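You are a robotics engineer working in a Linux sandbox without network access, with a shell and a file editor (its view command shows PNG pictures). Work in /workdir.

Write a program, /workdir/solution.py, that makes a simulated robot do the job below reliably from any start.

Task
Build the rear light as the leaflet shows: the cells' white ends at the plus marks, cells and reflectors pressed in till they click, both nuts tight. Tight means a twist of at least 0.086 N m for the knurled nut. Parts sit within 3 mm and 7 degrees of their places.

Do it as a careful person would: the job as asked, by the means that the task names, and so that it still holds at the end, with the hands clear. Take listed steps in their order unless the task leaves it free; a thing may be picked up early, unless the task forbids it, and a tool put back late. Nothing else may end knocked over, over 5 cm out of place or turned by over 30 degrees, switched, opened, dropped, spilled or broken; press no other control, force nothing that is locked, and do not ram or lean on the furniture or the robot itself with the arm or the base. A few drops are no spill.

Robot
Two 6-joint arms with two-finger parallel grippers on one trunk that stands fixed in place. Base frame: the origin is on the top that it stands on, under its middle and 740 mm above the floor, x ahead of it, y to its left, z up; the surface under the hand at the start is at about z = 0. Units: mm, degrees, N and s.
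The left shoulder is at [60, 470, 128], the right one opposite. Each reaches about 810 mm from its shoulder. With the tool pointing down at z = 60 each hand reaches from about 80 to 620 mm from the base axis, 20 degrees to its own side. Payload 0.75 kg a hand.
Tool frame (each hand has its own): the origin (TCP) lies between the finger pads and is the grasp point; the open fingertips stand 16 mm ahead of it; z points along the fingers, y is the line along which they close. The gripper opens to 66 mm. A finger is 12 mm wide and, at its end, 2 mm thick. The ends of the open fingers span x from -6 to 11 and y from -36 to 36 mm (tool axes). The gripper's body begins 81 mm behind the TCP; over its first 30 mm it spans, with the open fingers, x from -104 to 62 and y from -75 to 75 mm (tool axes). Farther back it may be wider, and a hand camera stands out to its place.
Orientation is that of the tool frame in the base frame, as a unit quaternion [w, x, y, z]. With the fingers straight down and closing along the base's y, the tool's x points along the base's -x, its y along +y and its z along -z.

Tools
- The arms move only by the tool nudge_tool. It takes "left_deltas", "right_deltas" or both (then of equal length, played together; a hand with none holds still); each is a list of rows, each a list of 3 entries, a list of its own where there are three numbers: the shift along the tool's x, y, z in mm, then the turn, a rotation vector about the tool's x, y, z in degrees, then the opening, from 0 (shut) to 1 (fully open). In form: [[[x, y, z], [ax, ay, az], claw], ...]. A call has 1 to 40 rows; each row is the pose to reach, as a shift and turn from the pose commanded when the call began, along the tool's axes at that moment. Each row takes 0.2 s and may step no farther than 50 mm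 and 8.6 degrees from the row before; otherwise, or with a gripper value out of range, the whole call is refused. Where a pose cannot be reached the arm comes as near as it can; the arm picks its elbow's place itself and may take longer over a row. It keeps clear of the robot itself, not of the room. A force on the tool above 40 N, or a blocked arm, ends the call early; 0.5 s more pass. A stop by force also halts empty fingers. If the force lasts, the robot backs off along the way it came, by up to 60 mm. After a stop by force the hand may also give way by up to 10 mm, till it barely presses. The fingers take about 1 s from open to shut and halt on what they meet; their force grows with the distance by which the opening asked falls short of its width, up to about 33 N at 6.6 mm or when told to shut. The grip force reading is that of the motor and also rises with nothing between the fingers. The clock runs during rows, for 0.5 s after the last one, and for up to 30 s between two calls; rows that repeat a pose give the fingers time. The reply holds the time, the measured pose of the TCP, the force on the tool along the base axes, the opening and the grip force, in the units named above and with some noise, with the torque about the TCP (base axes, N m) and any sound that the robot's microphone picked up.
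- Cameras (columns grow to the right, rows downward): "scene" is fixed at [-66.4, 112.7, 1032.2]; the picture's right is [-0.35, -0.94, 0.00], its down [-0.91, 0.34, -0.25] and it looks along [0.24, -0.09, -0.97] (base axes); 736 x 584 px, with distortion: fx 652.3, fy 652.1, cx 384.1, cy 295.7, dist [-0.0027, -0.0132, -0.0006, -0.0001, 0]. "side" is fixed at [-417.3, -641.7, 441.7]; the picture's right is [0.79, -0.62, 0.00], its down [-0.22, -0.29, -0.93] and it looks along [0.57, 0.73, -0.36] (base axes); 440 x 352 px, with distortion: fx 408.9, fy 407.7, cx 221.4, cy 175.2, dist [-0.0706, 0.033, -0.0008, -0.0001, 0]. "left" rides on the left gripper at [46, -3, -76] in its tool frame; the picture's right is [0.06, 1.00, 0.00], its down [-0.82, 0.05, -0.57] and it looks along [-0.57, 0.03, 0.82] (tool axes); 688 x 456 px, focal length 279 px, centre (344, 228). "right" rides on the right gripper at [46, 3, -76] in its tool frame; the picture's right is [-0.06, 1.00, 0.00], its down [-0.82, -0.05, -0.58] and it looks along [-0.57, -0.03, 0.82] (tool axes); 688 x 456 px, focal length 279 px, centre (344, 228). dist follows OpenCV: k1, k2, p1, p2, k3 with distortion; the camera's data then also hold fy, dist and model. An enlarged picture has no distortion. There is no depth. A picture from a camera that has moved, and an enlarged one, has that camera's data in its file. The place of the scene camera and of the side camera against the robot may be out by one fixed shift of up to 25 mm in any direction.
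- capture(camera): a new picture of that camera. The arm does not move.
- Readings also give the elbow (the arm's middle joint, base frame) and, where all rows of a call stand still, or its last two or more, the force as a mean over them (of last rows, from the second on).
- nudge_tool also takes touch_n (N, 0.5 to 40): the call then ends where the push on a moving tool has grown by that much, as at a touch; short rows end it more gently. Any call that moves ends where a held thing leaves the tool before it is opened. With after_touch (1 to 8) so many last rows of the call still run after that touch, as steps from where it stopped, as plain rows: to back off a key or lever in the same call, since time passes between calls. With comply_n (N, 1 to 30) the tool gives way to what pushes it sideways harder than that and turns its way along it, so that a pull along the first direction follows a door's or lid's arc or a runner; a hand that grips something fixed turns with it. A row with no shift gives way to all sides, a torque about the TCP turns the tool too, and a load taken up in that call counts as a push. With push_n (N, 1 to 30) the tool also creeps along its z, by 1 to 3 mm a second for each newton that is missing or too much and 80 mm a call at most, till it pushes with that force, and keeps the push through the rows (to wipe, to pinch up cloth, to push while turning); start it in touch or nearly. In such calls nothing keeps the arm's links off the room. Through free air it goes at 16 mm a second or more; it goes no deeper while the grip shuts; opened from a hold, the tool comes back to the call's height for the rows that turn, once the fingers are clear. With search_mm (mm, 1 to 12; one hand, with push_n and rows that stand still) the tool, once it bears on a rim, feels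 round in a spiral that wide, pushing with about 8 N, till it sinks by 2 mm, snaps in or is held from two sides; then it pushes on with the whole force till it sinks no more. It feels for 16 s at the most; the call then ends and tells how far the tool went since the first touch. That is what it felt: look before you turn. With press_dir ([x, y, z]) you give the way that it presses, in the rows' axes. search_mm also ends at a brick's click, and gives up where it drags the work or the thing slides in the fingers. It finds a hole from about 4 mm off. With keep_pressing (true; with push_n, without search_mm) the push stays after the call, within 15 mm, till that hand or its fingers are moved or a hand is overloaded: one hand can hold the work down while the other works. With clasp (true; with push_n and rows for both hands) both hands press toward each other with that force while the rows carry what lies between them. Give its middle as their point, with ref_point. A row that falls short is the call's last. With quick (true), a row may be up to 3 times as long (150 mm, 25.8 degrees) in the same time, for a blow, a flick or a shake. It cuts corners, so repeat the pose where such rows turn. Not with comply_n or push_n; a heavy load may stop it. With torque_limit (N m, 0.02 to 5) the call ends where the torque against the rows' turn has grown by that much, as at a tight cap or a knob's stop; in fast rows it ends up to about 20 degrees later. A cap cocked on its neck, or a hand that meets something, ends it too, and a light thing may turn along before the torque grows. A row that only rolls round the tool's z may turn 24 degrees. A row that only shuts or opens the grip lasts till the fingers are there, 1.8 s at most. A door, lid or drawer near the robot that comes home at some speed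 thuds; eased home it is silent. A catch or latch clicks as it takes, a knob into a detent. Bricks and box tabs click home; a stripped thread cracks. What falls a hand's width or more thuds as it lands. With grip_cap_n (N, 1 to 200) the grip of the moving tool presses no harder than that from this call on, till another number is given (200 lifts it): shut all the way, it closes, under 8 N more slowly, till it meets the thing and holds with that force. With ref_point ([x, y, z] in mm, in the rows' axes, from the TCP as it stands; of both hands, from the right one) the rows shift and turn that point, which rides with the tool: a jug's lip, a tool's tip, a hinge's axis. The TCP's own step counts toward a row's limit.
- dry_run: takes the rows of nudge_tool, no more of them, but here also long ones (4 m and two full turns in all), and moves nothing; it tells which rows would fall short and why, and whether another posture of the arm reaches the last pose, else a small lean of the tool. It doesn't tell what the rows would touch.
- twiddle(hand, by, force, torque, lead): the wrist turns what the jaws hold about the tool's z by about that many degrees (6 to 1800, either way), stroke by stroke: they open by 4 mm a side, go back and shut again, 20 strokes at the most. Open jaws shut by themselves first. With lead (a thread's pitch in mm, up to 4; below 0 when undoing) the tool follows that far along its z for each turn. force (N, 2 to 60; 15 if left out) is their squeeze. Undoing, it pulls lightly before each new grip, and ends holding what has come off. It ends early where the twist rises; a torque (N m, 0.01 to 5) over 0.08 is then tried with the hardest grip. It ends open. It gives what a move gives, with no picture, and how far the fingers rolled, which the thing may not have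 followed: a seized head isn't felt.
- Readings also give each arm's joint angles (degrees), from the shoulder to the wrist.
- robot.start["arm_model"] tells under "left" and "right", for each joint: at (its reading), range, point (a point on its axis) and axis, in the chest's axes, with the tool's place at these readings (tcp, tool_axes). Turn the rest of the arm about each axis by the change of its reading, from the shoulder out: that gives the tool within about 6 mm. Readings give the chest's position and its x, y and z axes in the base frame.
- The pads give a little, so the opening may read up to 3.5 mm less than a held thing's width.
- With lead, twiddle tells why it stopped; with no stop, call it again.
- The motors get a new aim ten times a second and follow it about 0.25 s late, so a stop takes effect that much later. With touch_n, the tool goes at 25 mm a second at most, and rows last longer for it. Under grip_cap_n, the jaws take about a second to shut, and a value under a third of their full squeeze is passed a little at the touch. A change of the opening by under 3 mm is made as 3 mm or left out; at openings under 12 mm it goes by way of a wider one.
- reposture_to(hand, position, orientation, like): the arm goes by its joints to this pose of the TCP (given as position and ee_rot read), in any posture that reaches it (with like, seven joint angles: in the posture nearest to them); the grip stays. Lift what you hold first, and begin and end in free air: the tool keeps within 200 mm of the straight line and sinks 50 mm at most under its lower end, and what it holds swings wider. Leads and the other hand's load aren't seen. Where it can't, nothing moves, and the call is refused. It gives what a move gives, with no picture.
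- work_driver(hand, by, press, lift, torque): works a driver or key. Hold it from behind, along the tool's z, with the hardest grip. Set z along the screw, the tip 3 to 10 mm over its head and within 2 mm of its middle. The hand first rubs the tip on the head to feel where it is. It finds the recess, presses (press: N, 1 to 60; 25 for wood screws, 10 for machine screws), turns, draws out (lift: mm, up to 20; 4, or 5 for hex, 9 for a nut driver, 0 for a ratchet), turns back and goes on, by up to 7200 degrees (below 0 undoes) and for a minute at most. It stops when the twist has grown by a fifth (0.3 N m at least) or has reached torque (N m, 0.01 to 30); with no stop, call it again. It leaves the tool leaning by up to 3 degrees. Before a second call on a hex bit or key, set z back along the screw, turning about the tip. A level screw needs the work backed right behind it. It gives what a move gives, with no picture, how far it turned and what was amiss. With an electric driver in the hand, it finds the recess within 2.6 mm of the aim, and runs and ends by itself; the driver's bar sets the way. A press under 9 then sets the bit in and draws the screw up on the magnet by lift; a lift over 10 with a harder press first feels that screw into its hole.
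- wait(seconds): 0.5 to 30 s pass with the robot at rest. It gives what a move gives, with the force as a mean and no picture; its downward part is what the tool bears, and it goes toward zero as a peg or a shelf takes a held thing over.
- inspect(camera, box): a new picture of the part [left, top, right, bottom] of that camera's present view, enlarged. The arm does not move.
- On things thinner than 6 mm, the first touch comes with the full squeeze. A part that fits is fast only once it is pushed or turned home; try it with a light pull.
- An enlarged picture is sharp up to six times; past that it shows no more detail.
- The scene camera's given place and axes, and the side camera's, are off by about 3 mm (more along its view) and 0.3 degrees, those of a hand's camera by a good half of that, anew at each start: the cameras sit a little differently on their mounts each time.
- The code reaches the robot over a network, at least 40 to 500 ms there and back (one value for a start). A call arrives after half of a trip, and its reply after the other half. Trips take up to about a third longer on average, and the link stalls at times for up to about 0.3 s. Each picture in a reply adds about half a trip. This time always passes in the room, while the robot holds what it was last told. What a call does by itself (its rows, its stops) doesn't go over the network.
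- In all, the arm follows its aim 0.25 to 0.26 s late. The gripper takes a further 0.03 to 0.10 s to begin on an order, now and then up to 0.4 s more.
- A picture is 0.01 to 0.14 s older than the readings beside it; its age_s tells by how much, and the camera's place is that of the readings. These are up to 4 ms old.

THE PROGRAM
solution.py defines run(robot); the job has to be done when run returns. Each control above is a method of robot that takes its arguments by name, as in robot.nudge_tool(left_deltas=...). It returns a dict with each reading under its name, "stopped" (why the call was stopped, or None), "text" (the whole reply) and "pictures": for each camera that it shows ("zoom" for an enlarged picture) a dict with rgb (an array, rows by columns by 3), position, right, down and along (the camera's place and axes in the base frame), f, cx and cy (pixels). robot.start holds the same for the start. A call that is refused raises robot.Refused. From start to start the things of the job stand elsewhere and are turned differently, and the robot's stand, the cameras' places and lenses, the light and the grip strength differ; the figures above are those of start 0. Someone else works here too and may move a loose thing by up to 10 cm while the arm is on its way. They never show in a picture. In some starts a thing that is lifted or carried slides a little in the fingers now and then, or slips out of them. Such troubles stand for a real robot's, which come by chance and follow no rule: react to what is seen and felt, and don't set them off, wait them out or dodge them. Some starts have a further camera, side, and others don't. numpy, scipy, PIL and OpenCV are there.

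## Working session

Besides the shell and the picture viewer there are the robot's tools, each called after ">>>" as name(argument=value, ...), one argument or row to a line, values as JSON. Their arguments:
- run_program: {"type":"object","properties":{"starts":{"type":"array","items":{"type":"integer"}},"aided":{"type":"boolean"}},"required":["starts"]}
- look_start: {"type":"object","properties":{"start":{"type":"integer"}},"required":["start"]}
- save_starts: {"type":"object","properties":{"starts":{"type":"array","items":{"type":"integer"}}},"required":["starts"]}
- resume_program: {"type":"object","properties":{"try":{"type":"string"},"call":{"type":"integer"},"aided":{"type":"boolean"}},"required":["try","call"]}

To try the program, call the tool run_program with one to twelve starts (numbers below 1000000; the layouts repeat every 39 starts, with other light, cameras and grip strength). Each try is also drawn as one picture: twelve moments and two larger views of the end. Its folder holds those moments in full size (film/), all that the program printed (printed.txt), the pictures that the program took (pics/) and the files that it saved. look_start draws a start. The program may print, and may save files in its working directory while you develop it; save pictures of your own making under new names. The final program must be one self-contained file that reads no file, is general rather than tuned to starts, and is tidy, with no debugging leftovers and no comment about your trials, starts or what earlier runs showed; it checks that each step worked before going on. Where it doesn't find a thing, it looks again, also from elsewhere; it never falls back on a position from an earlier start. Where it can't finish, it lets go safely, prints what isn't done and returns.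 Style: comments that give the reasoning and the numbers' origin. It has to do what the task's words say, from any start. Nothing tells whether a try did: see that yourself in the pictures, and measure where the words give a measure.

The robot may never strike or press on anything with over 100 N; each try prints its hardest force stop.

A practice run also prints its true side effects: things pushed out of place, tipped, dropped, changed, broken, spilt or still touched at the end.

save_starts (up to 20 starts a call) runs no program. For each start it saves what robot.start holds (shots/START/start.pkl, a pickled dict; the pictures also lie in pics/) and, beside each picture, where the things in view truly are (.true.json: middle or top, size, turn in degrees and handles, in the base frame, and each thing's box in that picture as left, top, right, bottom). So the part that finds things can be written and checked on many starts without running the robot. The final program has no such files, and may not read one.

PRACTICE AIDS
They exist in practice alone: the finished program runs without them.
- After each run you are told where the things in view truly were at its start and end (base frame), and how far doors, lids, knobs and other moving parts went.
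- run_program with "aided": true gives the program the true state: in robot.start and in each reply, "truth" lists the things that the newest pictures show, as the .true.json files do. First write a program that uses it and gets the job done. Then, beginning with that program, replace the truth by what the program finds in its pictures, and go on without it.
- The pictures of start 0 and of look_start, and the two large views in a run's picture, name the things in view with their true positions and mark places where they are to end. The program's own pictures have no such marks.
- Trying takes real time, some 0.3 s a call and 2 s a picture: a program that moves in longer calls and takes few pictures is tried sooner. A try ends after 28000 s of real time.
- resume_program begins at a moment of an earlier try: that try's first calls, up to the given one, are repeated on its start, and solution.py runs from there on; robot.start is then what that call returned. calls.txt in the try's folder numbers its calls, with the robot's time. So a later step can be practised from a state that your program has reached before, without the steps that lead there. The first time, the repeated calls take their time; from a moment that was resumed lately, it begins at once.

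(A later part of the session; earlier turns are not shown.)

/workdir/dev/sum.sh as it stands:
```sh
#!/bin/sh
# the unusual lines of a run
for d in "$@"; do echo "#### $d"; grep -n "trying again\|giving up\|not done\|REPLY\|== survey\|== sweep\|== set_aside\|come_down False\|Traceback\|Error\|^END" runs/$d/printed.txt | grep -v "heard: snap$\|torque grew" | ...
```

>>> run_program(
  starts=[55,41,43,45],
  aided=true,
)

```text
start 55: the program ran to its end; ended at 1211 s after 768 calls; force stops 2, the hardest at 40 N; side effects: none; picture: runs/037_start55/film.png
truly, at the start (base frame, mm): diode board middle [421.0, -77.0, 7.0], turned -156.0 degrees; mirror cup middle [233.0, -42.0, 5.0], turned 125.0 degrees; light cover middle [347.0, -212.0, 11.0], turned 165.0 degrees; battery cell middle [171.0, 202.0, 7.0], turned 13.0 degrees; prism reflector middle [311.0, -297.0, 5.0], turned -95.0 degrees; knurled nut middle [197.0, -181.0, 6.0], turned 104.0 degrees; battery cell middle [407.0, 52.0, 7.0], turned 121.0 degrees; prism reflector middle [328.0, -431.0, 5.0], turned 178.0 degrees; knurled nut middle [75.0, -214.0, 6.0], turned 58.0 degrees; rear light leaflet middle [597.0, -25.0, 133.0], turned -99.0 degrees
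truly, at the end (base frame, mm): diode board middle [309.0, -39.0, 37.0], turned -90.0 degrees; mirror cup middle [309.0, -40.0, 44.0], turned 125.0 degrees; light cover middle [310.0, -40.0, 49.0], turned -90.0 degrees; battery cell middle [310.0, -2.0, 39.0], turned -90.0 degrees; prism reflector middle [311.0, -8.0, 62.0], turned -90.0 degrees; knurled nut middle [310.0, -101.0, 63.0], turned 120.0 degrees; battery cell middle [310.0, -78.0, 39.0], turned -90.0 degrees; prism reflector middle [310.0, -73.0, 62.0], turned -90.0 degrees; knurled nut middle [310.0, 21.0, 63.0], turned 2.0 degrees; scrap tray middle [265.0, 850.0, 15.0], turned -90.0 degrees; rusty sprocket middle [400.0, 870.0, 6.0], turned -80.0 degrees
.2  5. ] open 54.1
      lower d 4.0 push 0: tips [   2.38 -255.31    3.93] tilt [0.21 0.11] yaw 84.7 F [2.3 0.3 5.4] open 54.1
   [104] check_hand reflector share 1.00 n 59 strain 1.0 moved [ 0.04  0.92  0.28  1.1  -0.6   0.16]
   held right [ 1.64 -0.02 20.07] lean 0 open 41.9
== put_in right reflector[309. -19.] | call 728 t 1155.1 real 875
   [105] check_hand reflector share 0.98 n 58 strain 0.1 moved [-0.    0.02  0.04 -0.37 -0.03 -0.01]
   [106] sight_holder holder share 0.96 n 26 strain 0.5 moved [ 0.18  0.06 -0.12  0.01  0.01  0.01]
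   come_down True calls 5 miss [ 0.39 -1.84  0.38]
   [107] check_hand reflector share 0.97 n 57 strain 0.5 moved [-0.08 -0.03 -0.16  0.53 -0.48 -0.15]
   [108] check_cover cover share 0.87 n 74 strain 0.4 moved [-0.13 -0.17  0.04 -0.01  0.01 -0.02]
      lower d 4.1 push 0: part [ 0.81 33.23 57.4 ] tilt [-0.19  0.05] yaw 179.3 F [ 5.6  9.3 12.2] open 41.9
      lower d 0.0 push 3: part [ 0.81 33.14 57.49] tilt [-0.19  0.06] yaw 179.4 F [-4.  -8.5  5. ] open 41.9
      lower d 0.0 push 6: part [ 0.84 33.1  57.38] tilt [-0.26  0.11] yaw 179.4 F [-0.4 -0.5 10.8] open 41.9
== make_fast reflector[309. -19.] | call 746 t 1178.0 real 896
== inspect_seat reflector[309. -19.] | call 746 t 1178.0 real 896
   [109] sight_holder holder share 1.00 n 55 strain 0.5 moved [ 0.17 -0.07 -0.16  0.02  0.01  0.01]
   [110] check_place reflector share 0.91 n 80 strain 0.6 moved [-0.01  0.36  0.08  0.2   0.23 -0.79]
   seat [   0.64   33.19   57.42   -0.19    0.09 -179.61] offset [0.21 0.71 0.85] ([311.0, -7.0, 63.0], -90.0, 0)
== press_home reflector[309. -19.] | call 750 t 1180.1 real 899
   come_down True calls 4 miss [ 0.27 -0.01  0.1 ]
      lower d 6.0 push 0: tips [ 2.05 36.26 67.2 ] tilt [-0.09 -0.04] yaw 60.8 F [1.4 3.1 9.8] open 0.0
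      lower d 6.0 push 0: tips [ 2.1  36.41 67.06] tilt [-0.21 -0.25] yaw 60.5 F [ 3.5  7.9 15.1] open 0.0
      lower d 0.0 push 3: tips [ 1.89 36.18 67.22] tilt [ 0.12 -0.08] yaw 60.4 F [ -6.5 -11.5   4.9] open 0.0
      lower d 0.0 push 6: tips [ 1.91 36.4  67.15] tilt [ 0.09 -0.15] yaw 60.4 F [ 5.4 10.4 15.6] open 0.0
      lower d 0.0 push 9: tips [ 1.93 36.42 67.04] tilt [ 0.04 -0.25] yaw 60.3 F [ 5.1  9.2 18.1] open 0.0
      lower d 0.0 push 12: tips [ 1.8  36.18 66.95] tilt [ 0.11 -0.11] yaw 60.6 F [ -4.3 -11.4  16.1] open 0.0
   t 1197.4 call 764 REPLY heard: snap
      lower d 0.0 push 15: tips [ 1.8  36.09 66.04] tilt [ 0.09 -0.13] yaw 60.6 F [ 2.3  3.4 24.2] open 0.0
END calls 768 real 921

start 41: the program ran to its end; ended at 1431 s after 753 calls; force stops 0; side effects: none; picture: runs/037_start41/film.png
truly, at the start (base frame, mm): diode board middle [429.0, 39.0, 7.0], turned 11.0 degrees; mirror cup middle [235.0, 299.0, 5.0], turned -20.0 degrees; light cover middle [406.0, -202.0, 11.0], turned -126.0 degrees; battery cell middle [382.0, 134.0, 7.0], turned 94.0 degrees; prism reflector middle [239.0, -115.0, 5.0], turned -11.0 degrees; knurled nut middle [222.0, -51.0, 6.0], turned 70.0 degrees; battery cell middle [288.0, 188.0, 7.0], turned -5.0 degrees; prism reflector middle [282.0, -415.0, 5.0], turned -91.0 degrees; knurled nut middle [123.0, -63.0, 6.0], turned 92.0 degrees; rear light leaflet middle [629.0, -35.0, 133.0], turned -83.0 degrees
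truly, at the end (base frame, mm): diode board middle [309.0, 11.0, 37.0], turned -90.0 degrees; mirror cup middle [309.0, 11.0, 44.0], turned -21.0 degrees; light cover middle [310.0, 10.0, 49.0], turned -90.0 degrees; battery cell middle [309.0, 48.0, 39.0], turned -90.0 degrees; prism reflector middle [310.0, -23.0, 62.0], turned 90.0 degrees; knurled nut middle [310.0, 71.0, 63.0], turned 119.0 degrees; battery cell middle [310.0, -28.0, 39.0], turned -90.0 degrees; prism reflector middle [310.0, 42.0, 62.0], turned 90.0 degrees; knurled nut middle [310.0, -51.0, 63.0], turned -19.0 degrees; scrap tray middle [265.0, 900.0, 15.0], turned -90.0 degrees
[1.7 1.1 4.9] open 54.1
   [95] check_hand reflector share 1.00 n 60 strain 0.5 moved [-0.08 -0.27 -0.13  0.84 -0.41 -0.22]
   held right [ 3.59 -0.06 20.56] lean 8 open 42.9
== put_in right reflector[314.  35.] | call 710 t 1341.6 real 957
   [96] check_hand reflector share 0.93 n 55 strain 0.8 moved [ 0.14 -0.56  0.33  1.28 -0.06  0.44]
   [97] sight_holder holder share 1.00 n 24 strain 0.2 moved [-0.11  0.02 -0.03  0.   -0.01 -0.01]
   come_down True calls 6 miss [ 0.15 -1.9   0.25]
   [98] check_hand reflector share 0.98 n 57 strain 0.3 moved [ 0.11  0.04 -0.22  0.23  0.08  0.02]
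   [99] check_cover cover share 0.89 n 74 strain 0.9 moved [ 0.22 -0.34  0.17 -0.03  0.05 -0.06]
      lower d 3.8 push 0: part [ 0.65 32.7  58.03] tilt [ 0.38 -0.01] yaw 179.9 F [ 6.4  8.6 10.6] open 42.1
      lower d 0.0 push 3: part [ 0.43 32.39 58.12] tilt [0.4  0.08] yaw 179.9 F [ -5.8 -10.3   4. ] open 42.1
      lower d 0.0 push 6: part [-0.06 32.07 58.  ] tilt [0.28 0.3 ] yaw -179.6 F [-3.6 -6.5  8.5] open 42.1
== make_fast reflector[314.  34.] | call 729 t 1375.2 real 983
== inspect_seat reflector[314.  34.] | call 729 t 1375.2 real 983
   [100] sight_holder holder share 0.91 n 49 strain 0.5 moved [-0.04  0.15 -0.1  -0.   -0.01  0.02]
   [101] check_place reflector share 0.97 n 85 strain 0.6 moved [-0.47  0.06  0.21 -0.04  0.07 -0.43]
   seat [   0.52   32.9    57.66    0.15   -0.07 -179.77] offset [0.47 0.87 0.43] ([310.0, 42.0, 63.0], 90.0, 0)
== press_home reflector[314.  34.] | call 733 t 1377.8 real 985
   come_down True calls 4 miss [ 0.97 -0.56  0.31]
      lower d 6.0 push 0: tips [ 1.71 29.27 68.  ] tilt [0.   0.37] yaw -59.4 F [ 1.6 -3.9 11.6] open 0.0
      lower d 6.0 push 0: tips [ 1.75 29.21 67.9 ] tilt [-0.12  0.58] yaw -59.4 F [ 0.3  1.  13.5] open 0.0
      lower d 0.0 push 3: tips [ 1.2  29.87 68.21] tilt [-0.01  0.39] yaw -59.4 F [-4.2  8.4  6. ] open 0.0
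      lower d 0.0 push 6: tips [ 1.04 30.04 68.16] tilt [-0.1   0.23] yaw -59.4 F [-3.4  6.5  8.4] open 0.0
      lower d 0.0 push 9: tips [ 1.03 29.9  68.09] tilt [-0.02  0.26] yaw -59.4 F [ 2.2 -2.8 15.7] open 0.0
      lower d 0.0 push 12: tips [ 0.9  29.95 68.  ] tilt [0.01 0.21] yaw -59.4 F [ 1.2 -1.7 19.4] open 0.0
      lower d 0.0 push 15: tips [ 0.92 29.91 67.89] tilt [-0.01  0.24] yaw -59.4 F [ 2.9 -5.3 23.2] open 0.0
   t 1415.6 call 748 REPLY heard: snap
      lower d 0.0 push 18: tips [ 1.13 29.65 66.79] tilt [-0.1   0.17] yaw -59.4 F [ 3.8 -5.9 25.1] open 0.0
END calls 753 real 1012

start 43: the program ran to its end; ended at 1385 s after 817 calls; force stops 0; side effects: none; picture: runs/037_start43/film.png
truly, at the start (base frame, mm): diode board middle [431.0, 346.0, 7.0], turned 156.0 degrees; mirror cup middle [410.0, -80.0, 5.0], turned -77.0 degrees; light cover middle [432.0, -315.0, 11.0], turned 122.0 degrees; battery cell middle [428.0, 159.0, 7.0], turned -162.0 degrees; prism reflector middle [135.0, -314.0, 5.0], turned 62.0 degrees; knurled nut middle [133.0, 46.0, 6.0], turned -30.0 degrees; battery cell middle [327.0, 163.0, 7.0], turned -177.0 degrees; prism reflector middle [292.0, -251.0, 5.0], turned 139.0 degrees; knurled nut middle [115.0, -74.0, 6.0], turned -154.0 degrees; rear light leaflet middle [633.0, -59.0, 133.0], turned -88.0 degrees
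truly, at the end (base frame, mm): diode board middle [310.0, 10.0, 37.0], turned -90.0 degrees; mirror cup middle [310.0, 10.0, 44.0], turned -76.0 degrees; light cover middle [310.0, 9.0, 49.0], turned -90.0 degrees; battery cell middle [311.0, -28.0, 39.0], turned -90.0 degrees; prism reflector middle [309.0, 42.0, 62.0], turned 90.0 degrees; knurled nut middle [310.0, 71.0, 63.0], turned -14.0 degrees; battery cell middle [310.0, 48.0, 39.0], turned -90.0 degrees; prism reflector middle [310.0, -23.0, 62.0], turned -90.0 degrees; knurled nut middle [310.0, -51.0, 63.0], turned -151.0 degrees
open 54.0
   [110] check_hand reflector share 0.98 n 58 strain 0.9 moved [ 0.06  0.31 -1.29  1.16  0.01 -0.03]
   held right [ 1.95  0.09 18.32] lean 0 open 42.9
== put_in right reflector[317.  41.] | call 765 t 1295.4 real 956
   [111] check_hand reflector share 1.00 n 60 strain 0.4 moved [-0.17  0.    0.08 -0.07 -0.17 -0.04]
   [112] sight_holder holder share 1.00 n 28 strain 0.5 moved [ 0.1   0.05 -0.18  0.01  0.    0.01]
   come_down True calls 16 miss [ 0.61 -0.81  0.35]
   [113] check_hand reflector share 0.91 n 53 strain 0.5 moved [ 0.16  0.   -0.29  0.45  0.04 -0.02]
   [114] check_cover cover share 0.92 n 76 strain 0.5 moved [ 0.18 -0.01  0.2  -0.03  0.02 -0.01]
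      lower d 5.2 push 0: part [-0.51 32.43 57.96] tilt [-0.3   0.19] yaw -179.8 F [ 5.4 12.7 12.6] open 42.9
      lower d 2.6 push 0: part [-0.5  32.45 57.94] tilt [-0.32  0.15] yaw -179.8 F [ 5.18 12.06 12.22] open 42.9
      lower d 0.0 push 3: part [-0.62 32.31 58.05] tilt [-0.28  0.24] yaw -179.8 F [-2.2 -3.4  5.7] open 42.9
      lower d 0.0 push 6: part [-0.62 32.4  57.86] tilt [-0.3   0.19] yaw -179.8 F [-1.1 -1.8 10. ] open 42.9
== make_fast reflector[317.  41.] | call 795 t 1335.6 real 987
== inspect_seat reflector[317.  41.] | call 795 t 1335.6 real 987
   [115] sight_holder holder share 1.00 n 54 strain 0.5 moved [-0.12 -0.05 -0.16  0.02 -0.03  0.01]
   [116] check_place reflector share 0.94 n 83 strain 0.7 moved [-0.51 -0.17  0.52  0.11  0.19  0.09]
   seat [  -0.37   32.52   57.35    0.19   -0.09 -179.69] offset [0.44 0.48 0.24] ([310.0, 42.0, 63.0], 90.0, 0)
== press_home reflector[317.  41.] | call 800 t 1339.1 real 989
   come_down True calls 2 miss [0.3  0.72 0.45]
      lower d 6.0 push 0: tips [ 1.85 28.64 67.56] tilt [-0.34 -0.18] yaw -59.4 F [ 0.9 -1.4  9.9] open 0.0
      lower d 6.0 push 0: tips [ 1.85 28.51 67.35] tilt [-0.44 -0.01] yaw -59.5 F [ 2.5 -4.7 16.1] open 0.0
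      lower d 0.0 push 3: tips [ 1.61 28.82 67.53] tilt [-0.32 -0.04] yaw -59.5 F [-3.5  6.   5.8] open 0.0
      lower d 0.0 push 6: tips [ 1.42 28.82 67.43] tilt [-0.31 -0.06] yaw -59.5 F [ 0.   0.7 12.1] open 0.0
      lower d 0.0 push 9: tips [ 1.51 28.7  67.31] tilt [-0.23  0.04] yaw -59.4 F [ 4.  -6.6 17.6] open 0.0
      lower d 0.0 push 12: tips [ 1.5  28.61 67.21] tilt [-0.23  0.05] yaw -59.4 F [ 2.5 -3.7 20.2] open 0.0
   t 1371.5 call 813 REPLY heard: snap
      lower d 0.0 push 15: tips [ 1.49 28.73 66.12] tilt [-0.25  0.06] yaw -59.4 F [ 4.5 -6.9 23.6] open 0.0
END calls 817 real 1011

start 45: the program ran to its end; ended at 1497 s after 892 calls; force stops 0; side effects: none; picture: runs/037_start45/film.png
truly, at the start (base frame, mm): diode board middle [362.0, 51.0, 7.0], turned -163.0 degrees; mirror cup middle [380.0, 414.0, 5.0], turned 65.0 degrees; light cover middle [290.0, -239.0, 11.0], turned -150.0 degrees; battery cell middle [458.0, 333.0, 7.0], turned 49.0 degrees; prism reflector middle [132.0, -147.0, 5.0], turned -160.0 degrees; knurled nut middle [171.0, -47.0, 6.0], turned -105.0 degrees; battery cell middle [500.0, 209.0, 7.0], turned -77.0 degrees; prism reflector middle [57.0, -297.0, 5.0], turned 118.0 degrees; knurled nut middle [311.0, -124.0, 6.0], turned -147.0 degrees; rear light leaflet middle [579.0, -42.0, 133.0], turned -92.0 degrees
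truly, at the end (base frame, mm): diode board middle [261.0, 61.0, 37.0], turned -91.0 degrees; mirror cup middle [261.0, 61.0, 44.0], turned 65.0 degrees; light cover middle [260.0, 61.0, 49.0], turned -90.0 degrees; battery cell middle [260.0, 98.0, 39.0], turned -90.0 degrees; prism reflector middle [260.0, 93.0, 62.0], turned -90.0 degrees; knurled nut middle [260.0, -1.0, 63.0], turned -150.0 degrees; battery cell middle [261.0, 22.0, 39.0], turned -90.0 degrees; prism reflector middle [260.0, 28.0, 62.0], turned 90.0 degrees; knurled nut middle [260.0, 121.0, 63.0], turned -104.0 degrees; scrap tray middle [215.0, 950.0, 15.0], turned -90.0 degrees; rusty sprocket middle [350.0, 970.0, 6.0], turned -80.0 degrees; carrier clip box middle [660.0, 550.0, 55.0], turned -88.0 degrees
9.3 F [0.7 1.9 5.7] open 54.0
   [97] check_hand reflector share 1.00 n 57 strain 0.4 moved [ 0.   -0.25 -0.58  0.68  0.16 -0.09]
   held right [ 5.19  0.03 20.54] lean 16 open 42.8
== put_in right reflector[260.  91.] | call 851 t 1407.6 real 1019
   [98] check_hand reflector share 0.93 n 54 strain 0.1 moved [-0.01 -0.04  0.06 -0.08 -0.13 -0.02]
   [99] sight_holder holder share 1.00 n 24 strain 0.1 moved [-0.01  0.01 -0.01 -0.   -0.01  0.  ]
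   come_down True calls 5 miss [0.5  0.69 0.52]
   [100] check_hand reflector share 1.00 n 58 strain 0.2 moved [-0.05  0.05 -0.27  0.26  0.1  -0.06]
   [101] check_cover cover share 0.93 n 76 strain 0.9 moved [ 0.1   0.06  0.51 -0.    0.04 -0.  ]
      lower d 6.0 push 0: part [ 0.56 33.83 57.88] tilt [ 0.21 -0.11] yaw 179.6 F [1.6 3.6 8.2] open 42.8
      lower d 2.8 push 0: part [ 0.56 33.81 57.9 ] tilt [ 0.2  -0.11] yaw 179.6 F [1.8 5.5 9.9] open 42.8
      lower d 0.0 push 3: part [ 0.44 33.77 57.87] tilt [ 0.15 -0.08] yaw 179.5 F [-3.  -4.3  7.1] open 42.8
      lower d 0.0 push 6: part [ 0.51 33.54 57.72] tilt [-0.03  0.02] yaw 179.6 F [ 4.2 11.4 13.4] open 42.8
== make_fast reflector[260.  92.] | call 870 t 1441.6 real 1046
== inspect_seat reflector[260.  92.] | call 870 t 1441.6 real 1046
   [102] sight_holder holder share 0.92 n 44 strain 0.2 moved [ 0.02  0.   -0.07  0.01 -0.01  0.01]
   [103] check_place reflector share 0.95 n 84 strain 0.2 moved [-0.09  0.19 -0.06  0.14  0.02  0.03]
   seat [  0.15  33.95  57.58   0.13   0.05 179.97] offset [0.11 1.03 0.18] ([260.0, 93.0, 63.0], -90.0, 0)
== press_home reflector[260.  92.] | call 874 t 1444.8 real 1049
   come_down True calls 4 miss [0.7  0.7  0.17]
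      lower d 6.0 push 0: tips [ 2.44 30.51 67.61] tilt [-0.04 -0.01] yaw -62.1 F [ 0.2 -3.1  9.8] open 0.0
      lower d 6.0 push 0: tips [ 2.48 30.47 67.48] tilt [-0.13  0.17] yaw -61.9 F [-0.5 -1.2 17.4] open 0.0
      lower d 0.0 push 3: tips [ 2.47 30.49 67.47] tilt [-0.14  0.19] yaw -61.9 F [-1.1  0.2 11.8] open 0.0
      lower d 0.0 push 6: tips [ 2.38 30.49 67.47] tilt [-0.13  0.19] yaw -61.9 F [ 2.  -3.8 16.4] open 0.0
      lower d 0.0 push 9: tips [ 2.4  30.55 67.35] tilt [-0.15  0.21] yaw -61.9 F [ 0.8 -1.8 17.4] open 0.0
      lower d 0.0 push 12: tips [ 2.36 30.53 67.27] tilt [-0.07  0.24] yaw -61.9 F [ 1.6 -3.7 21.3] open 0.0
   t 1481.9 call 888 REPLY heard: snap
      lower d 0.0 push 15: tips [ 2.03 30.89 66.41] tilt [-0.02  0.14] yaw -61.9 F [-0.2 -0.8 23.1] open 0.0
END calls 892 real 1084
```

```bash
cd /workdir && dev/sum.sh 037_start55 037_start41 037_start43 037_start45; for s in 55 41 43 45; do echo "-- $s"; grep -h "seat \[\|turned" runs/037_start$s/printed.txt | cut -c1-170; done
```

```text
#### 037_start55
1:== survey  | call 6 t 16.9 real 8
130:   t 415.4 call 261 REPLY stopped in row 3 (left hand): the force on the tool passed its limit at 40 N (the readings are from after the stop); the commanded pose is now the measured one
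131:stopped in row 3 (left hand): the force on the tool passed its limit at 40 N (the readings are from after the stop); the commanded pose is now the measured one; trying again
153:   t 445.4 call 287 REPLY stopped in row 3 (left hand): the force on the tool passed its limit at 40 N (the readings are from after the stop); the commanded pose is now the measured one
154:stopped in row 3 (left hand): the force on the tool passed its limit at 40 N (the readings are from after the stop); the commanded pose is now the measured one; trying again
162:the cell does not click; trying again
419:END calls 768 real 921
#### 037_start41
1:== survey  | call 6 t 18.0 real 9
130:the cover is not where it was seen; trying again
133:== survey  | call 261 t 495.7 real 371
265:   come_down False calls 13 miss [0.77 3.11 0.35]
357:END calls 753 real 1012
#### 037_start43
1:== survey  | call 6 t 16.7 real 9
126:the cell does not click; trying again
209:the cover does not go in; trying again
221:the cover does not go in; trying again
431:END calls 817 real 1011
#### 037_start45
1:== survey  | call 6 t 18.9 real 9
147:the cover does not go in; trying again
364:END calls 892 real 1084
-- 55
   seat [-0.09  0.7  30.17 -0.28 -0.33  0.01] offset [0.7  0.17 0.43] ([310.0, -40.0, 37.0], -90.0, 0)
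   seat [-0.48  0.78 38.73 -0.19  0.02  0.  ] offset [ 0.37 -0.04  0.35] ([309.0, -40.0, 44.0], 125.0, 0)
   seat [  0.3  -38.25  38.93   0.18  11.92  -0.16] offset [ 0.39 -0.37  0.22] ([310.0, -78.0, 39.0], -90.0, 12)
   seat [  2.18  37.95  44.24  -0.66 -11.9    0.02] offset [2.18 4.94 0.68] ([312.0, -2.0, 45.0], -90.0, 13)
   seat [  1.97  38.2   43.38  -2.16 -11.9   -1.8 ] offset [1.98 4.08 2.57] ([312.0, -2.0, 42.0], -87.0, 20)
   seat [  2.32  38.06  42.29  -4.6  -11.86  -0.85] offset [2.32 2.99 4.6 ] ([312.0, -2.0, 42.0], -87.0, 20)
   seat [ 0.29 38.22 43.81 -0.08  0.05  0.06] offset [0.37 4.51 0.1 ] ([310.0, -2.0, 44.0], -90.0, 18)
   seat [  0.36   0.12  37.61   0.09  -0.14 179.61] offset [ 0.38 -0.29  0.43] ([310.0, -40.0, 49.0], -90.0, 0)
   seat [  0.42 -61.13  61.68  -0.11   1.4    0.  ] offset [0.44 4.68 1.41] ([310.0, -101.0, 67.0], 103.0, 0)
   turned inf
   seat [  0.16 -60.98  59.95  -0.21   0.76   0.  ] offset [0.16 2.95 0.78] ([310.0, -101.0, 65.0], -6.0, 0)
   turned 965.0
   seat [ -0.23 -60.95  57.52  -0.19   0.02   0.01] offset [0.23 0.52 0.19] ([310.0, -101.0, 63.0], 120.0, 0)
   turned 11.699999999999989
   seat [  0.05 -61.67  57.34  -0.08   1.14   0.01] offset [0.68 0.34 1.15] ([310.0, -101.0, 63.0], 120.0, 0)
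   seat [  0.48  60.52  60.92  -0.36  -0.1  -60.  ] offset [0.68 3.92 0.37] ([310.0, 21.0, 67.0], -1.0, 0)
   turned inf
   seat [  0.11  60.92  59.38  -0.01   0.14 -60.  ] offset [0.14 2.38 0.14] ([310.0, 21.0, 65.0], -114.0, 0)
   turned 972.3
   seat [ -0.29  60.6   57.9    0.24   0.41 -60.  ] offset [0.49 0.9  0.48] ([310.0, 21.0, 63.0], 2.0, 0)
   turned 5.400000000000006
   seat [  0.09  60.93  57.37   0.66  -0.33 -60.01] offset [0.11 0.37 0.74] ([310.0, 21.0, 63.0], 2.0, 0)
   seat [   0.23  -31.8    57.79    0.25    0.36 -179.3 ] offset [1.11 1.1  1.23] ([310.0, -72.0, 63.0], -89.0, 0)
   seat [   0.64   33.19   57.42   -0.19    0.09 -179.61] offset [0.21 0.71 0.85] ([311.0, -7.0, 63.0], -90.0, 0)
-- 41
   seat [-0.88  0.06 30.09 -0.05 -0.03  0.01] offset [0.89 0.09 0.06] ([309.0, 10.0, 37.0], -90.0, 0)
   seat [-0.4   0.82 39.17 -0.12 -0.04  0.01] offset [0.92 0.48 0.07] ([309.0, 11.0, 44.0], -21.0, 0)
   seat [ -0.62  37.71  38.92   0.   -11.94  -0.02] offset [ 0.69 -0.38  0.02] ([309.0, 48.0, 39.0], -90.0, 12)
   seat [  0.07 -38.26  43.51  -0.25  11.89  -0.  ] offset [0.27 4.21 0.25] ([310.0, -28.0, 43.0], -90.0, 10)
   seat [ -0.    -0.44  37.81   0.42   0.   179.83] offset [ 0.44 -0.09  0.45] ([310.0, 10.0, 49.0], -90.0, 0)
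   seat [ 0.46 61.32 60.96  0.71  0.04 30.  ] offset [0.56 3.96 0.71] ([310.0, 71.0, 67.0], 103.0, 0)
   turned inf
   seat [ 0.   60.71 59.86  0.87  0.47 30.  ] offset [0.29 2.86 0.99] ([310.0, 71.0, 65.0], -4.0, 0)
   turned 959.8
   seat [ 0.05 61.15 57.66  0.44  0.25 30.  ] offset [0.15 0.66 0.51] ([310.0, 71.0, 63.0], 119.0, 0)
   turned 3.0999999999999943
   seat [-0.05 61.15 56.95  1.17  0.36 30.01] offset [ 0.15 -0.05  1.22] ([310.0, 71.0, 63.0], 119.0, 0)
   seat [  0.14 -61.85  60.49   0.49  -0.2  -60.  ] offset [0.87 3.49 0.53] ([310.0, -51.0, 67.0], 33.0, 0)
   turned inf
   seat [  0.07 -61.25  59.23   1.     0.41 -59.99] offset [0.26 2.23 1.08] ([310.0, -51.0, 65.0], -78.0, 0)
   turned 1028.9
   seat [ -0.24 -61.1   57.98   0.67  -0.47 -60.  ] offset [0.26 0.98 0.81] ([310.0, -51.0, 63.0], -19.0, 0)
   turned 2.0
   seat [  0.07 -61.21  57.4    0.39   0.75 -59.99] offset [0.22 0.4  0.84] ([310.0, -51.0, 63.0], -19.0, 0)
   seat [  -0.06  -32.36   57.69    0.17   -0.09 -179.86] offset [0.79 0.62 0.41] ([310.0, -23.0, 63.0], 90.0, 0)
   seat [   0.52   32.9    57.66    0.15   -0.07 -179.77] offset [0.47 0.87 0.43] ([310.0, 42.0, 63.0], 90.0, 0)
-- 43
   seat [ 0.1  -0.47 30.15 -0.07  0.12  0.4 ] offset [0.48 0.15 0.42] ([310.0, 10.0, 37.0], -90.0, 0)
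   seat [ 0.27 -0.27 38.79 -0.11 -0.02  0.4 ] offset [0.26 0.04 0.14] ([310.0, 10.0, 44.0], -76.0, 0)
   seat [  1.68  38.12  44.7   -0.36 -11.92   0.07] offset [1.69 5.4  0.39] ([311.0, 48.0, 45.0], -90.0, 10)
   seat [  1.2   38.14  43.51  -2.06 -11.91  -1.27] offset [1.21 4.21 2.23] ([311.0, 48.0, 42.0], -88.0, 19)
   seat [  1.28  37.97  42.34  -5.05 -11.88  -0.66] offset [1.28 3.04 5.07] ([311.0, 48.0, 42.0], -88.0, 19)
   seat [ 0.49 38.21 39.17 -0.35  0.02  0.11] offset [ 0.53 -0.13  0.37] ([310.0, 48.0, 39.0], -90.0, 17)
   seat [  1.2  -37.72  43.29  -0.42  11.9   -0.09] offset [1.23 3.99 0.46] ([311.0, -28.0, 43.0], -90.0, 14)
   seat [  -0.63   -0.3    37.45   -0.03   -0.18 -179.78] offset [ 0.7  -0.45  0.29] ([310.0, 9.0, 49.0], -90.0, 0)
   seat [ 0.27 61.33 61.69  0.08 -0.43 -0.01] offset [0.43 4.69 0.44] ([310.0, 71.0, 67.0], -30.0, 0)
   turned inf
   seat [ 0.29 60.95 59.89 -0.1   0.11 -0.01] offset [0.3  2.89 0.15] ([310.0, 71.0, 65.0], -142.0, 0)
   turned 956.1
   seat [-0.09 61.2  58.29 -0.22 -0.14 -0.01] offset [0.22 1.29 0.26] ([310.0, 71.0, 63.0], -13.0, 0)
   turned 5.099999999999994
   seat [-0.01 61.56 56.99 -0.41 -0.03  0.  ] offset [ 0.56 -0.01  0.42] ([310.0, 71.0, 63.0], -14.0, 0)
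   seat [  0.01 -60.83  62.97  -0.17  -0.    -0.  ] offset [0.17 5.97 0.17] ([310.0, -51.0, 67.0], -154.0, 0)
   turned inf
   seat [ -0.   -60.62  60.78   0.23   0.81  -0.01] offset [0.38 3.78 0.85] ([310.0, -51.0, 65.0], 94.0, 0)
   turned 971.9
   seat [  0.06 -61.05  57.85  -0.33   0.09  -0.  ] offset [0.08 0.85 0.34] ([310.0, -51.0, 63.0], -151.0, 0)
   turned 12.900000000000006
   seat [ -0.05 -61.31  57.31  -0.32   0.81  -0.  ] offset [0.32 0.31 0.86] ([310.0, -51.0, 63.0], -151.0, 0)
   seat [  -0.34  -32.48   57.75   -0.31    0.39 -179.95] offset [1.25 0.93 0.66] ([310.0, -23.0, 63.0], -90.0, 0)
   seat [  -0.37   32.52   57.35    0.19   -0.09 -179.69] offset [0.44 0.48 0.24] ([310.0, 42.0, 63.0], 90.0, 0)
-- 45
   seat [ 0.7   0.5  30.65  0.09 -0.22 -0.04] offset [0.86 0.65 0.24] ([260.0, 61.0, 37.0], -90.0, 0)
   seat [ 1.48  0.81 39.22 -0.08 -0.06 -0.04] offset [ 0.84 -0.03  0.23] ([261.0, 61.0, 44.0], 65.0, 0)
   seat [  0.28  37.69  39.29   0.25 -11.94  -0.01] offset [ 0.42 -0.01  0.25] ([260.0, 98.0, 39.0], -90.0, 14)
   seat [  0.6  -38.02  43.74  -0.07  -0.03  -0.06] offset [0.6  4.44 0.1 ] ([261.0, 22.0, 43.0], -90.0, 5)
   seat [  -0.07   -0.24   37.26    0.03   -0.01 -179.97] offset [ 0.25 -0.64  0.05] ([260.0, 59.0, 49.0], -90.0, 0)
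   seat [  0.24 -61.11  61.19  -0.11  -0.05  -0.  ] offset [0.26 4.19 0.12] ([260.0, -1.0, 67.0], -105.0, 0)
   turned inf
   seat [  0.27 -60.76  60.03   0.1    0.29  -0.  ] offset [0.36 3.03 0.3 ] ([260.0, -1.0, 65.0], 141.0, 0)
   turned 1016.6
   seat [ -0.25 -60.97  57.93   0.74  -0.41  -0.  ] offset [0.25 0.93 0.85] ([260.0, -1.0, 63.0], -148.0, 0)
   turned -0.19999999999998863
   seat [ -0.17 -60.93  57.12   0.84  -0.52  -0.  ] offset [0.18 0.12 0.99] ([260.0, -1.0, 63.0], -150.0, 0)
   seat [ 0.14 61.04 61.83  0.21  0.38 60.  ] offset [0.15 4.83 0.44] ([260.0, 121.0, 67.0], -86.0, 0)
   turned inf
   seat [-0.15 60.72 59.89  0.42  0.52 60.  ] offset [0.32 2.89 0.67] ([260.0, 121.0, 65.0], 158.0, 0)
   turned 986.5
   seat [-0.41 61.18 58.6   0.02  0.19 60.  ] offset [0.45 1.6  0.19] ([260.0, 121.0, 63.0], -99.0, 0)
   turned 6.599999999999994
   seat [-0.21 61.17 57.41  1.13 -0.33 60.  ] offset [0.28 0.41 1.17] ([260.0, 121.0, 63.0], -104.0, 0)
   seat [  0.17 -31.48  57.56  -0.13   0.07  -0.1 ] offset [0.88 0.9  0.26] ([260.0, 28.0, 63.0], 90.0, 0)
   seat [  0.15  33.95  57.58   0.13   0.05 179.97] offset [0.11 1.03 0.18] ([260.0, 93.0, 63.0], -90.0, 0)
```

```bash
cd /workdir && sed -n 95,200p runs/037_start55/printed.txt | cut -c1-190
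```

```text
   come_down True calls 2 miss [ 0.56 -0.02  0.56]
      lower d 6.0 push 0: tips [-138.47  238.14   10.87] tilt [ 0.26 -0.06] yaw -77.0 F [-0.1 -2.3  5.7] open 24.4
      lower d 6.0 push 0: tips [-138.42  237.89    4.82] tilt [ 0.36 -0.08] yaw -77.1 F [-0.3 -1.1  4.3] open 24.4
      lower d 1.8 push 0: tips [-138.09  237.91    3.34] tilt [ 0.33 -0.05] yaw -77.1 F [ 0.2 -1.4  6. ] open 24.4
   [39] check_hand cell share 0.91 n 64 strain 1.0 moved [ 0.14  0.28 -1.01 -0.04 -0.42  0.52]
   held left [ 1.54  0.12 10.81] lean 0 open 12.7
== put_in left cell[309. -14.] | call 202 t 337.9 real 292
   [40] check_hand cell share 0.78 n 52 strain 0.1 moved [ 0.02  0.04 -0.03  0.02  0.07 -0.08]
   [41] sight_holder holder share 0.93 n 109 strain 0.5 moved [-0.03  0.2   0.09 -0.06  0.01  0.01]
   come_down True calls 20 miss [ 0.42 -0.17  0.13]
   [42] check_hand cell share 0.93 n 62 strain 0.2 moved [-0.02  0.01 -0.03 -0.   -0.11  0.11]
      lower d 6.0 push 0: part [ 0.82 37.86 47.56] tilt [ -0.14 -11.9 ] yaw -0.3 F [ 0.8 -0.1  4.3] open 12.7
      lower d 6.0 push 0: part [ 0.97 37.53 44.33] tilt [ -0.2 -11.8] yaw -0.1 F [  8.4 -15.4  10.3] open 12.7
      lower d 6.0 push 0: part [ 0.91 37.5  44.04] tilt [ -0.25 -11.7 ] yaw -0.0 F [  5.8 -13.4  12.9] open 12.7
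      lower d 0.0 push 3: part [ 0.84 37.71 44.04] tilt [  0.02 -11.54] yaw 0.0 F [-6.8 13.7  2.5] open 12.7
      lower d 0.0 push 6: part [ 0.9  37.66 44.04] tilt [  0.07 -11.65] yaw 0.1 F [-6.4 13.3  7.4] open 12.7
== make_fast cell[309. -14.] | call 236 t 382.8 real 325
== inspect_seat cell[309. -14.] | call 236 t 382.8 real 325
   [43] sight_holder holder share 0.91 n 191 strain 0.8 moved [-0.01 -0.33 -0.07  0.02 -0.03 -0.  ]
   [44] check_place cell share 0.98 n 102 strain 2.3 moved [ 0.15 -1.79 -1.4   0.66  0.13 -0.11]
   seat [  2.18  37.95  44.24  -0.66 -11.9    0.02] offset [2.18 4.94 0.68] ([312.0, -2.0, 45.0], -90.0, 13)
== press_home cell[309. -14.] | call 242 t 387.2 real 330
   come_down True calls 2 miss [0.31 0.05 0.14]
      lower d 6.0 push 0: tips [ 3.65 34.76 50.57] tilt [-0.06  0.12] yaw -62.6 F [ 4.3 -8.  11.3] open 0.0
      lower d 6.0 push 0: tips [ 3.25 33.77 49.36] tilt [-0.22  0.4 ] yaw -62.8 F [ 1.4 -3.4 12. ] open 0.0
      lower d 0.0 push 3: tips [ 3.22 33.95 49.28] tilt [-0.14  0.24] yaw -62.8 F [-4.1  8.6  4. ] open 0.0
      lower d 0.0 push 6: tips [ 3.13 33.85 49.15] tilt [-0.12  0.23] yaw -62.8 F [ 0.8 -1.  11.5] open 0.0
      lower d 0.0 push 9: tips [ 2.74 33.91 48.16] tilt [-0.13  0.2 ] yaw -62.9 F [ 1.1 -2.  13.9] open 0.0
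      lower d 5.7 push 9: tips [ 2.74 33.87 48.06] tilt [-0.18  0.3 ] yaw -62.9 F [ 4.3 -6.4 22. ] open 0.0
      lower d 0.0 push 12: tips [ 2.64 33.87 48.06] tilt [-0.18  0.29] yaw -62.9 F [-2.2  4.8 15.9] open 0.0
      lower d 0.0 push 15: tips [ 2.64 33.91 48.06] tilt [-0.12  0.18] yaw -62.9 F [-5.5  8.2 16.6] open 0.0
      lower d 0.0 push 18: tips [ 2.61 33.92 47.93] tilt [-0.01  0.23] yaw -62.8 F [-3.1  5.8 21.9] open 0.0
      lower d 0.0 push 21: tips [ 2.7  33.92 47.93] tilt [-0.02  0.23] yaw -62.8 F [  4.6 -10.1  31.1] open 0.0
      lower d 0.0 push 24: tips [ 2.61 33.9  47.82] tilt [-0.03  0.27] yaw -62.8 F [-1.2  1.4 28.7] open 0.0
      lower d 0.0 push 27: tips [ 2.65 33.91 47.84] tilt [-0.11  0.23] yaw -62.9 F [-0.3  2.1 31.9] open 0.0
   t 415.4 call 261 REPLY stopped in row 3 (left hand): the force on the tool passed its limit at 40 N (the readings are from after the stop); the commanded pose is now the measured one
stopped in row 3 (left hand): the force on the tool passed its limit at 40 N (the readings are from after the stop); the commanded pose is now the measured one; trying again
== recover  | call 261 t 415.4 real 345
== step  | call 264 t 419.7 real 347
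== make_fast cell[309. -14.] | call 264 t 419.7 real 347
== inspect_seat cell[309. -14.] | call 264 t 419.7 real 347
   [45] sight_holder holder share 0.89 n 213 strain 0.7 moved [-0.28 -0.1   0.1   0.04 -0.01  0.  ]
   [46] check_place cell share 0.65 n 70 strain 1.3 moved [-0.1  -0.39  0.26 -0.57 -0.22  2.07]
   seat [  1.97  38.2   43.38  -2.16 -11.9   -1.8 ] offset [1.98 4.08 2.57] ([312.0, -2.0, 42.0], -87.0, 20)
== press_home cell[309. -14.] | call 269 t 422.9 real 351
   come_down True calls 2 miss [0.7  0.17 0.16]
      lower d 6.0 push 0: tips [ 4.37 35.27 48.53] tilt [-0.09  0.12] yaw -62.8 F [ 0.6 -1.6  4.5] open 0.0
      lower d 6.0 push 0: tips [ 4.37 35.13 48.4 ] tilt [-0.14  0.23] yaw -62.8 F [ 3.3 -5.  15.4] open 0.0
      lower d 0.0 push 3: tips [ 4.4  35.16 48.41] tilt [-0.22  0.36] yaw -62.8 F [-3.6  6.3  8.1] open 0.0
      lower d 0.0 push 6: tips [ 4.4  35.15 48.41] tilt [-0.22  0.36] yaw -62.9 F [-0.4  0.2 10.8] open 0.0
      lower d 0.0 push 9: tips [ 4.39 35.08 48.31] tilt [-0.19  0.31] yaw -62.8 F [ 3.3 -5.7 16.4] open 0.0
      lower d 0.0 push 12: tips [ 4.41 35.19 48.26] tilt [-0.04  0.47] yaw -62.8 F [ 3.9 -6.6 19.6] open 0.0
      lower d 0.0 push 15: tips [ 4.34 35.13 48.24] tilt [-0.34  0.41] yaw -62.9 F [-0.3  1.6 21. ] open 0.0
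      lower d 0.0 push 18: tips [ 4.41 35.14 48.21] tilt [-0.24  0.47] yaw -62.8 F [ 0.3 -2.9 24.9] open 0.0
      lower d 0.0 push 21: tips [ 4.41 35.15 48.11] tilt [-0.24  0.46] yaw -62.8 F [ 5.1 -9.3 30.7] open 0.0
      lower d 0.0 push 24: tips [ 4.3  35.11 48.1 ] tilt [-0.28  0.49] yaw -62.9 F [ 3.1 -8.5 31.5] open 0.0
      lower d 0.0 push 27: tips [ 4.3  35.11 48.  ] tilt [-0.28  0.49] yaw -62.9 F [-0.4  1.4 32.3] open 0.0
      lower d 0.0 push 30: tips [ 4.3  35.11 48.  ] tilt [-0.28  0.49] yaw -62.9 F [-3.1  3.1 33.4] open 0.0
   t 445.4 call 287 REPLY stopped in row 3 (left hand): the force on the tool passed its limit at 40 N (the readings are from after the stop); the commanded pose is now the measured one
stopped in row 3 (left hand): the force on the tool passed its limit at 40 N (the readings are from after the stop); the commanded pose is now the measured one; trying again
== recover  | call 287 t 445.4 real 364
== step  | call 290 t 449.3 real 366
== make_fast cell[309. -14.] | call 290 t 449.3 real 366
== inspect_seat cell[309. -14.] | call 290 t 449.3 real 366
   [47] sight_holder holder share 0.90 n 225 strain 0.3 moved [-0.03 -0.08  0.02  0.03  0.01 -0.01]
   [48] check_place cell share 0.87 n 93 strain 2.0 moved [ 0.17 -0.17  0.97 -1.47  2.4   0.55]
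   seat [  2.32  38.06  42.29  -4.6  -11.86  -0.85] offset [2.32 2.99 4.6 ] ([312.0, -2.0, 42.0], -87.0, 20)
the cell does not click; trying again
== recover  | call 296 t 453.7 real 371
== step  | call 299 t 458.5 real 373
== take cell[311. -14.] | call 299 t 458.5 real 378
   [49] measure cell share 1.00 n 102 strain 0.9 moved [-0.2  -0.84  2.27 -4.27  1.11 -1.12]
   [50] measure cell share 0.98 n 103 strain 0.5 moved [ 0.19  0.52 -1.64  1.51 -0.13 -0.04]
   come_down True calls 2 miss [0.09 1.27 0.4 ]
      lower d 6.0 push 0: tips [ 4.89 39.09 50.66] tilt [ -7.51 -12.26] yaw 0.1 F [1.5 2.2 5.1] open 19.3
      lower d 6.0 push 0: tips [ 5.19 39.24 45.02] tilt [ -7.52 -12.28] yaw -0.0 F [1.1 2.1 4. ] open 19.3
      lower d 6.0 push 0: tips [ 5.01 38.78 38.34] tilt [ -7.45 -12.16] yaw -0.1 F [ 0.  -0.2  4.3] open 19.3
   [51] check_hand cell share 1.00 n 73 strain 0.7 moved [ 0.08  0.37 -0.06 -1.4  -0.22  0.41]
   held right [ 2.33  0.07 11.93] lean 14 open 12.7
== put_in right cell[309. -14.] | call 314 t 498.7 real 406
   [52] check_hand cell share 1.00 n 74 strain 0.1 moved [ 0.01 -0.02  0.04 -0.18  0.    0.01]
   [53] sight_holder holder share 0.97 n 145 strain 0.4 moved [-0.12  0.04 -0.07  0.01 -0.03  0.02]
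   come_down True calls 15 miss [ 0.42 -0.13  0.35]
   [54] check_hand cell share 0.99 n 71 strain 0.1 moved [-0.02  0.01 -0.06  0.18  0.03 -0.11]
      lower d 6.0 push 0: part [-0.15 37.93 45.82] tilt [-0.08  0.2 ] yaw 0.2 F [0.9 2.6 4.4] open 12.7
      lower d 6.0 push 0: part [ 0.42 37.79 43.92] tilt [-0.13 -0.01] yaw 0.1 F [ 1.1  2.2 10.7] open 12.7
      lower d 0.0 push 3: part [ 0.42 37.82 43.82] tilt [-0.09 -0.1 ] yaw 0.0 F [ 2.5  4.3 10.5] open 12.7
      lower d 0.0 push 6: part [ 0.42 37.73 43.73] tilt [-0.08 -0.08] yaw 0.0 F [ 1.1  1.9 11.5] open 12.7
== make_fast cell[309. -14.] | call 342 t 530.6 real 429
== inspect_seat cell[309. -14.] | call 342 t 530.6 real 429
   [55] sight_holder holder share 0.96 n 219 strain 0.6 moved [ 0.17  0.07 -0.04 -0.   -0.02  0.03]
   [56] check_place cell share 0.94 n 101 strain 0.9 moved [ 0.67  0.63 -0.01 -0.11 -0.08  0.14]
   seat [ 0.29 38.22 43.81 -0.08  0.05  0.06] offset [0.37 4.51 0.1 ] ([310.0, -2.0, 44.0], -90.0, 18)
== press_home cell[309. -14.] | call 347 t 533.7 real 433
   come_down True calls 4 miss [0.63 0.24 0.33]
      lower d 6.0 push 0: tips [ 1.45 41.67 49.8 ] tilt [0.11 0.03] yaw 61.2 F [-0.1 -2.4  8.1] open 0.0
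      lower d 6.0 push 0: tips [ 1.45 43.26 47.88] tilt [-0.1  -0.38] yaw 61.2 F [2.4 5.1 9.9] open 0.0
      lower d 0.0 push 3: tips [ 1.44 43.25 47.69] tilt [-0.1  -0.37] yaw 61.2 F [-3.  -6.1  7.2] open 0.0
      lower d 0.0 push 6: tips [ 1.2  42.97 46.5 ] tilt [-0.01 -0.39] yaw 61.2 F [-3.4 -6.9  8.9] open 0.0
      lower d 4.5 push 6: tips [ 1.29 43.03 46.41] tilt [ 0.05 -0.47] yaw 61.2 F [ 2.1  6.2 16.4] open 0.0
   t 550.3 call 359 REPLY heard: snap
      lower d 0.0 push 9: tips [ 1.92 42.76 45.29] tilt [-0.12 -0.37] yaw 61.1 F [ 0.  -2.4 12.4] open 0.0
== step  | call 361 t 554.2 real 444
== take cover[ 345. -225.] | call 361 t 554.2 real 444
   [57] measure cover share 0.82 n 149 strain 0.6 moved [ 0.19  0.05  0.51 -0.17 -0.02  0.12]
   [58] measure cover share 0.82 n 150 strain 0.6 moved [ 0.01 -0.06  0.25 -0.25  0.01  0.04]
```

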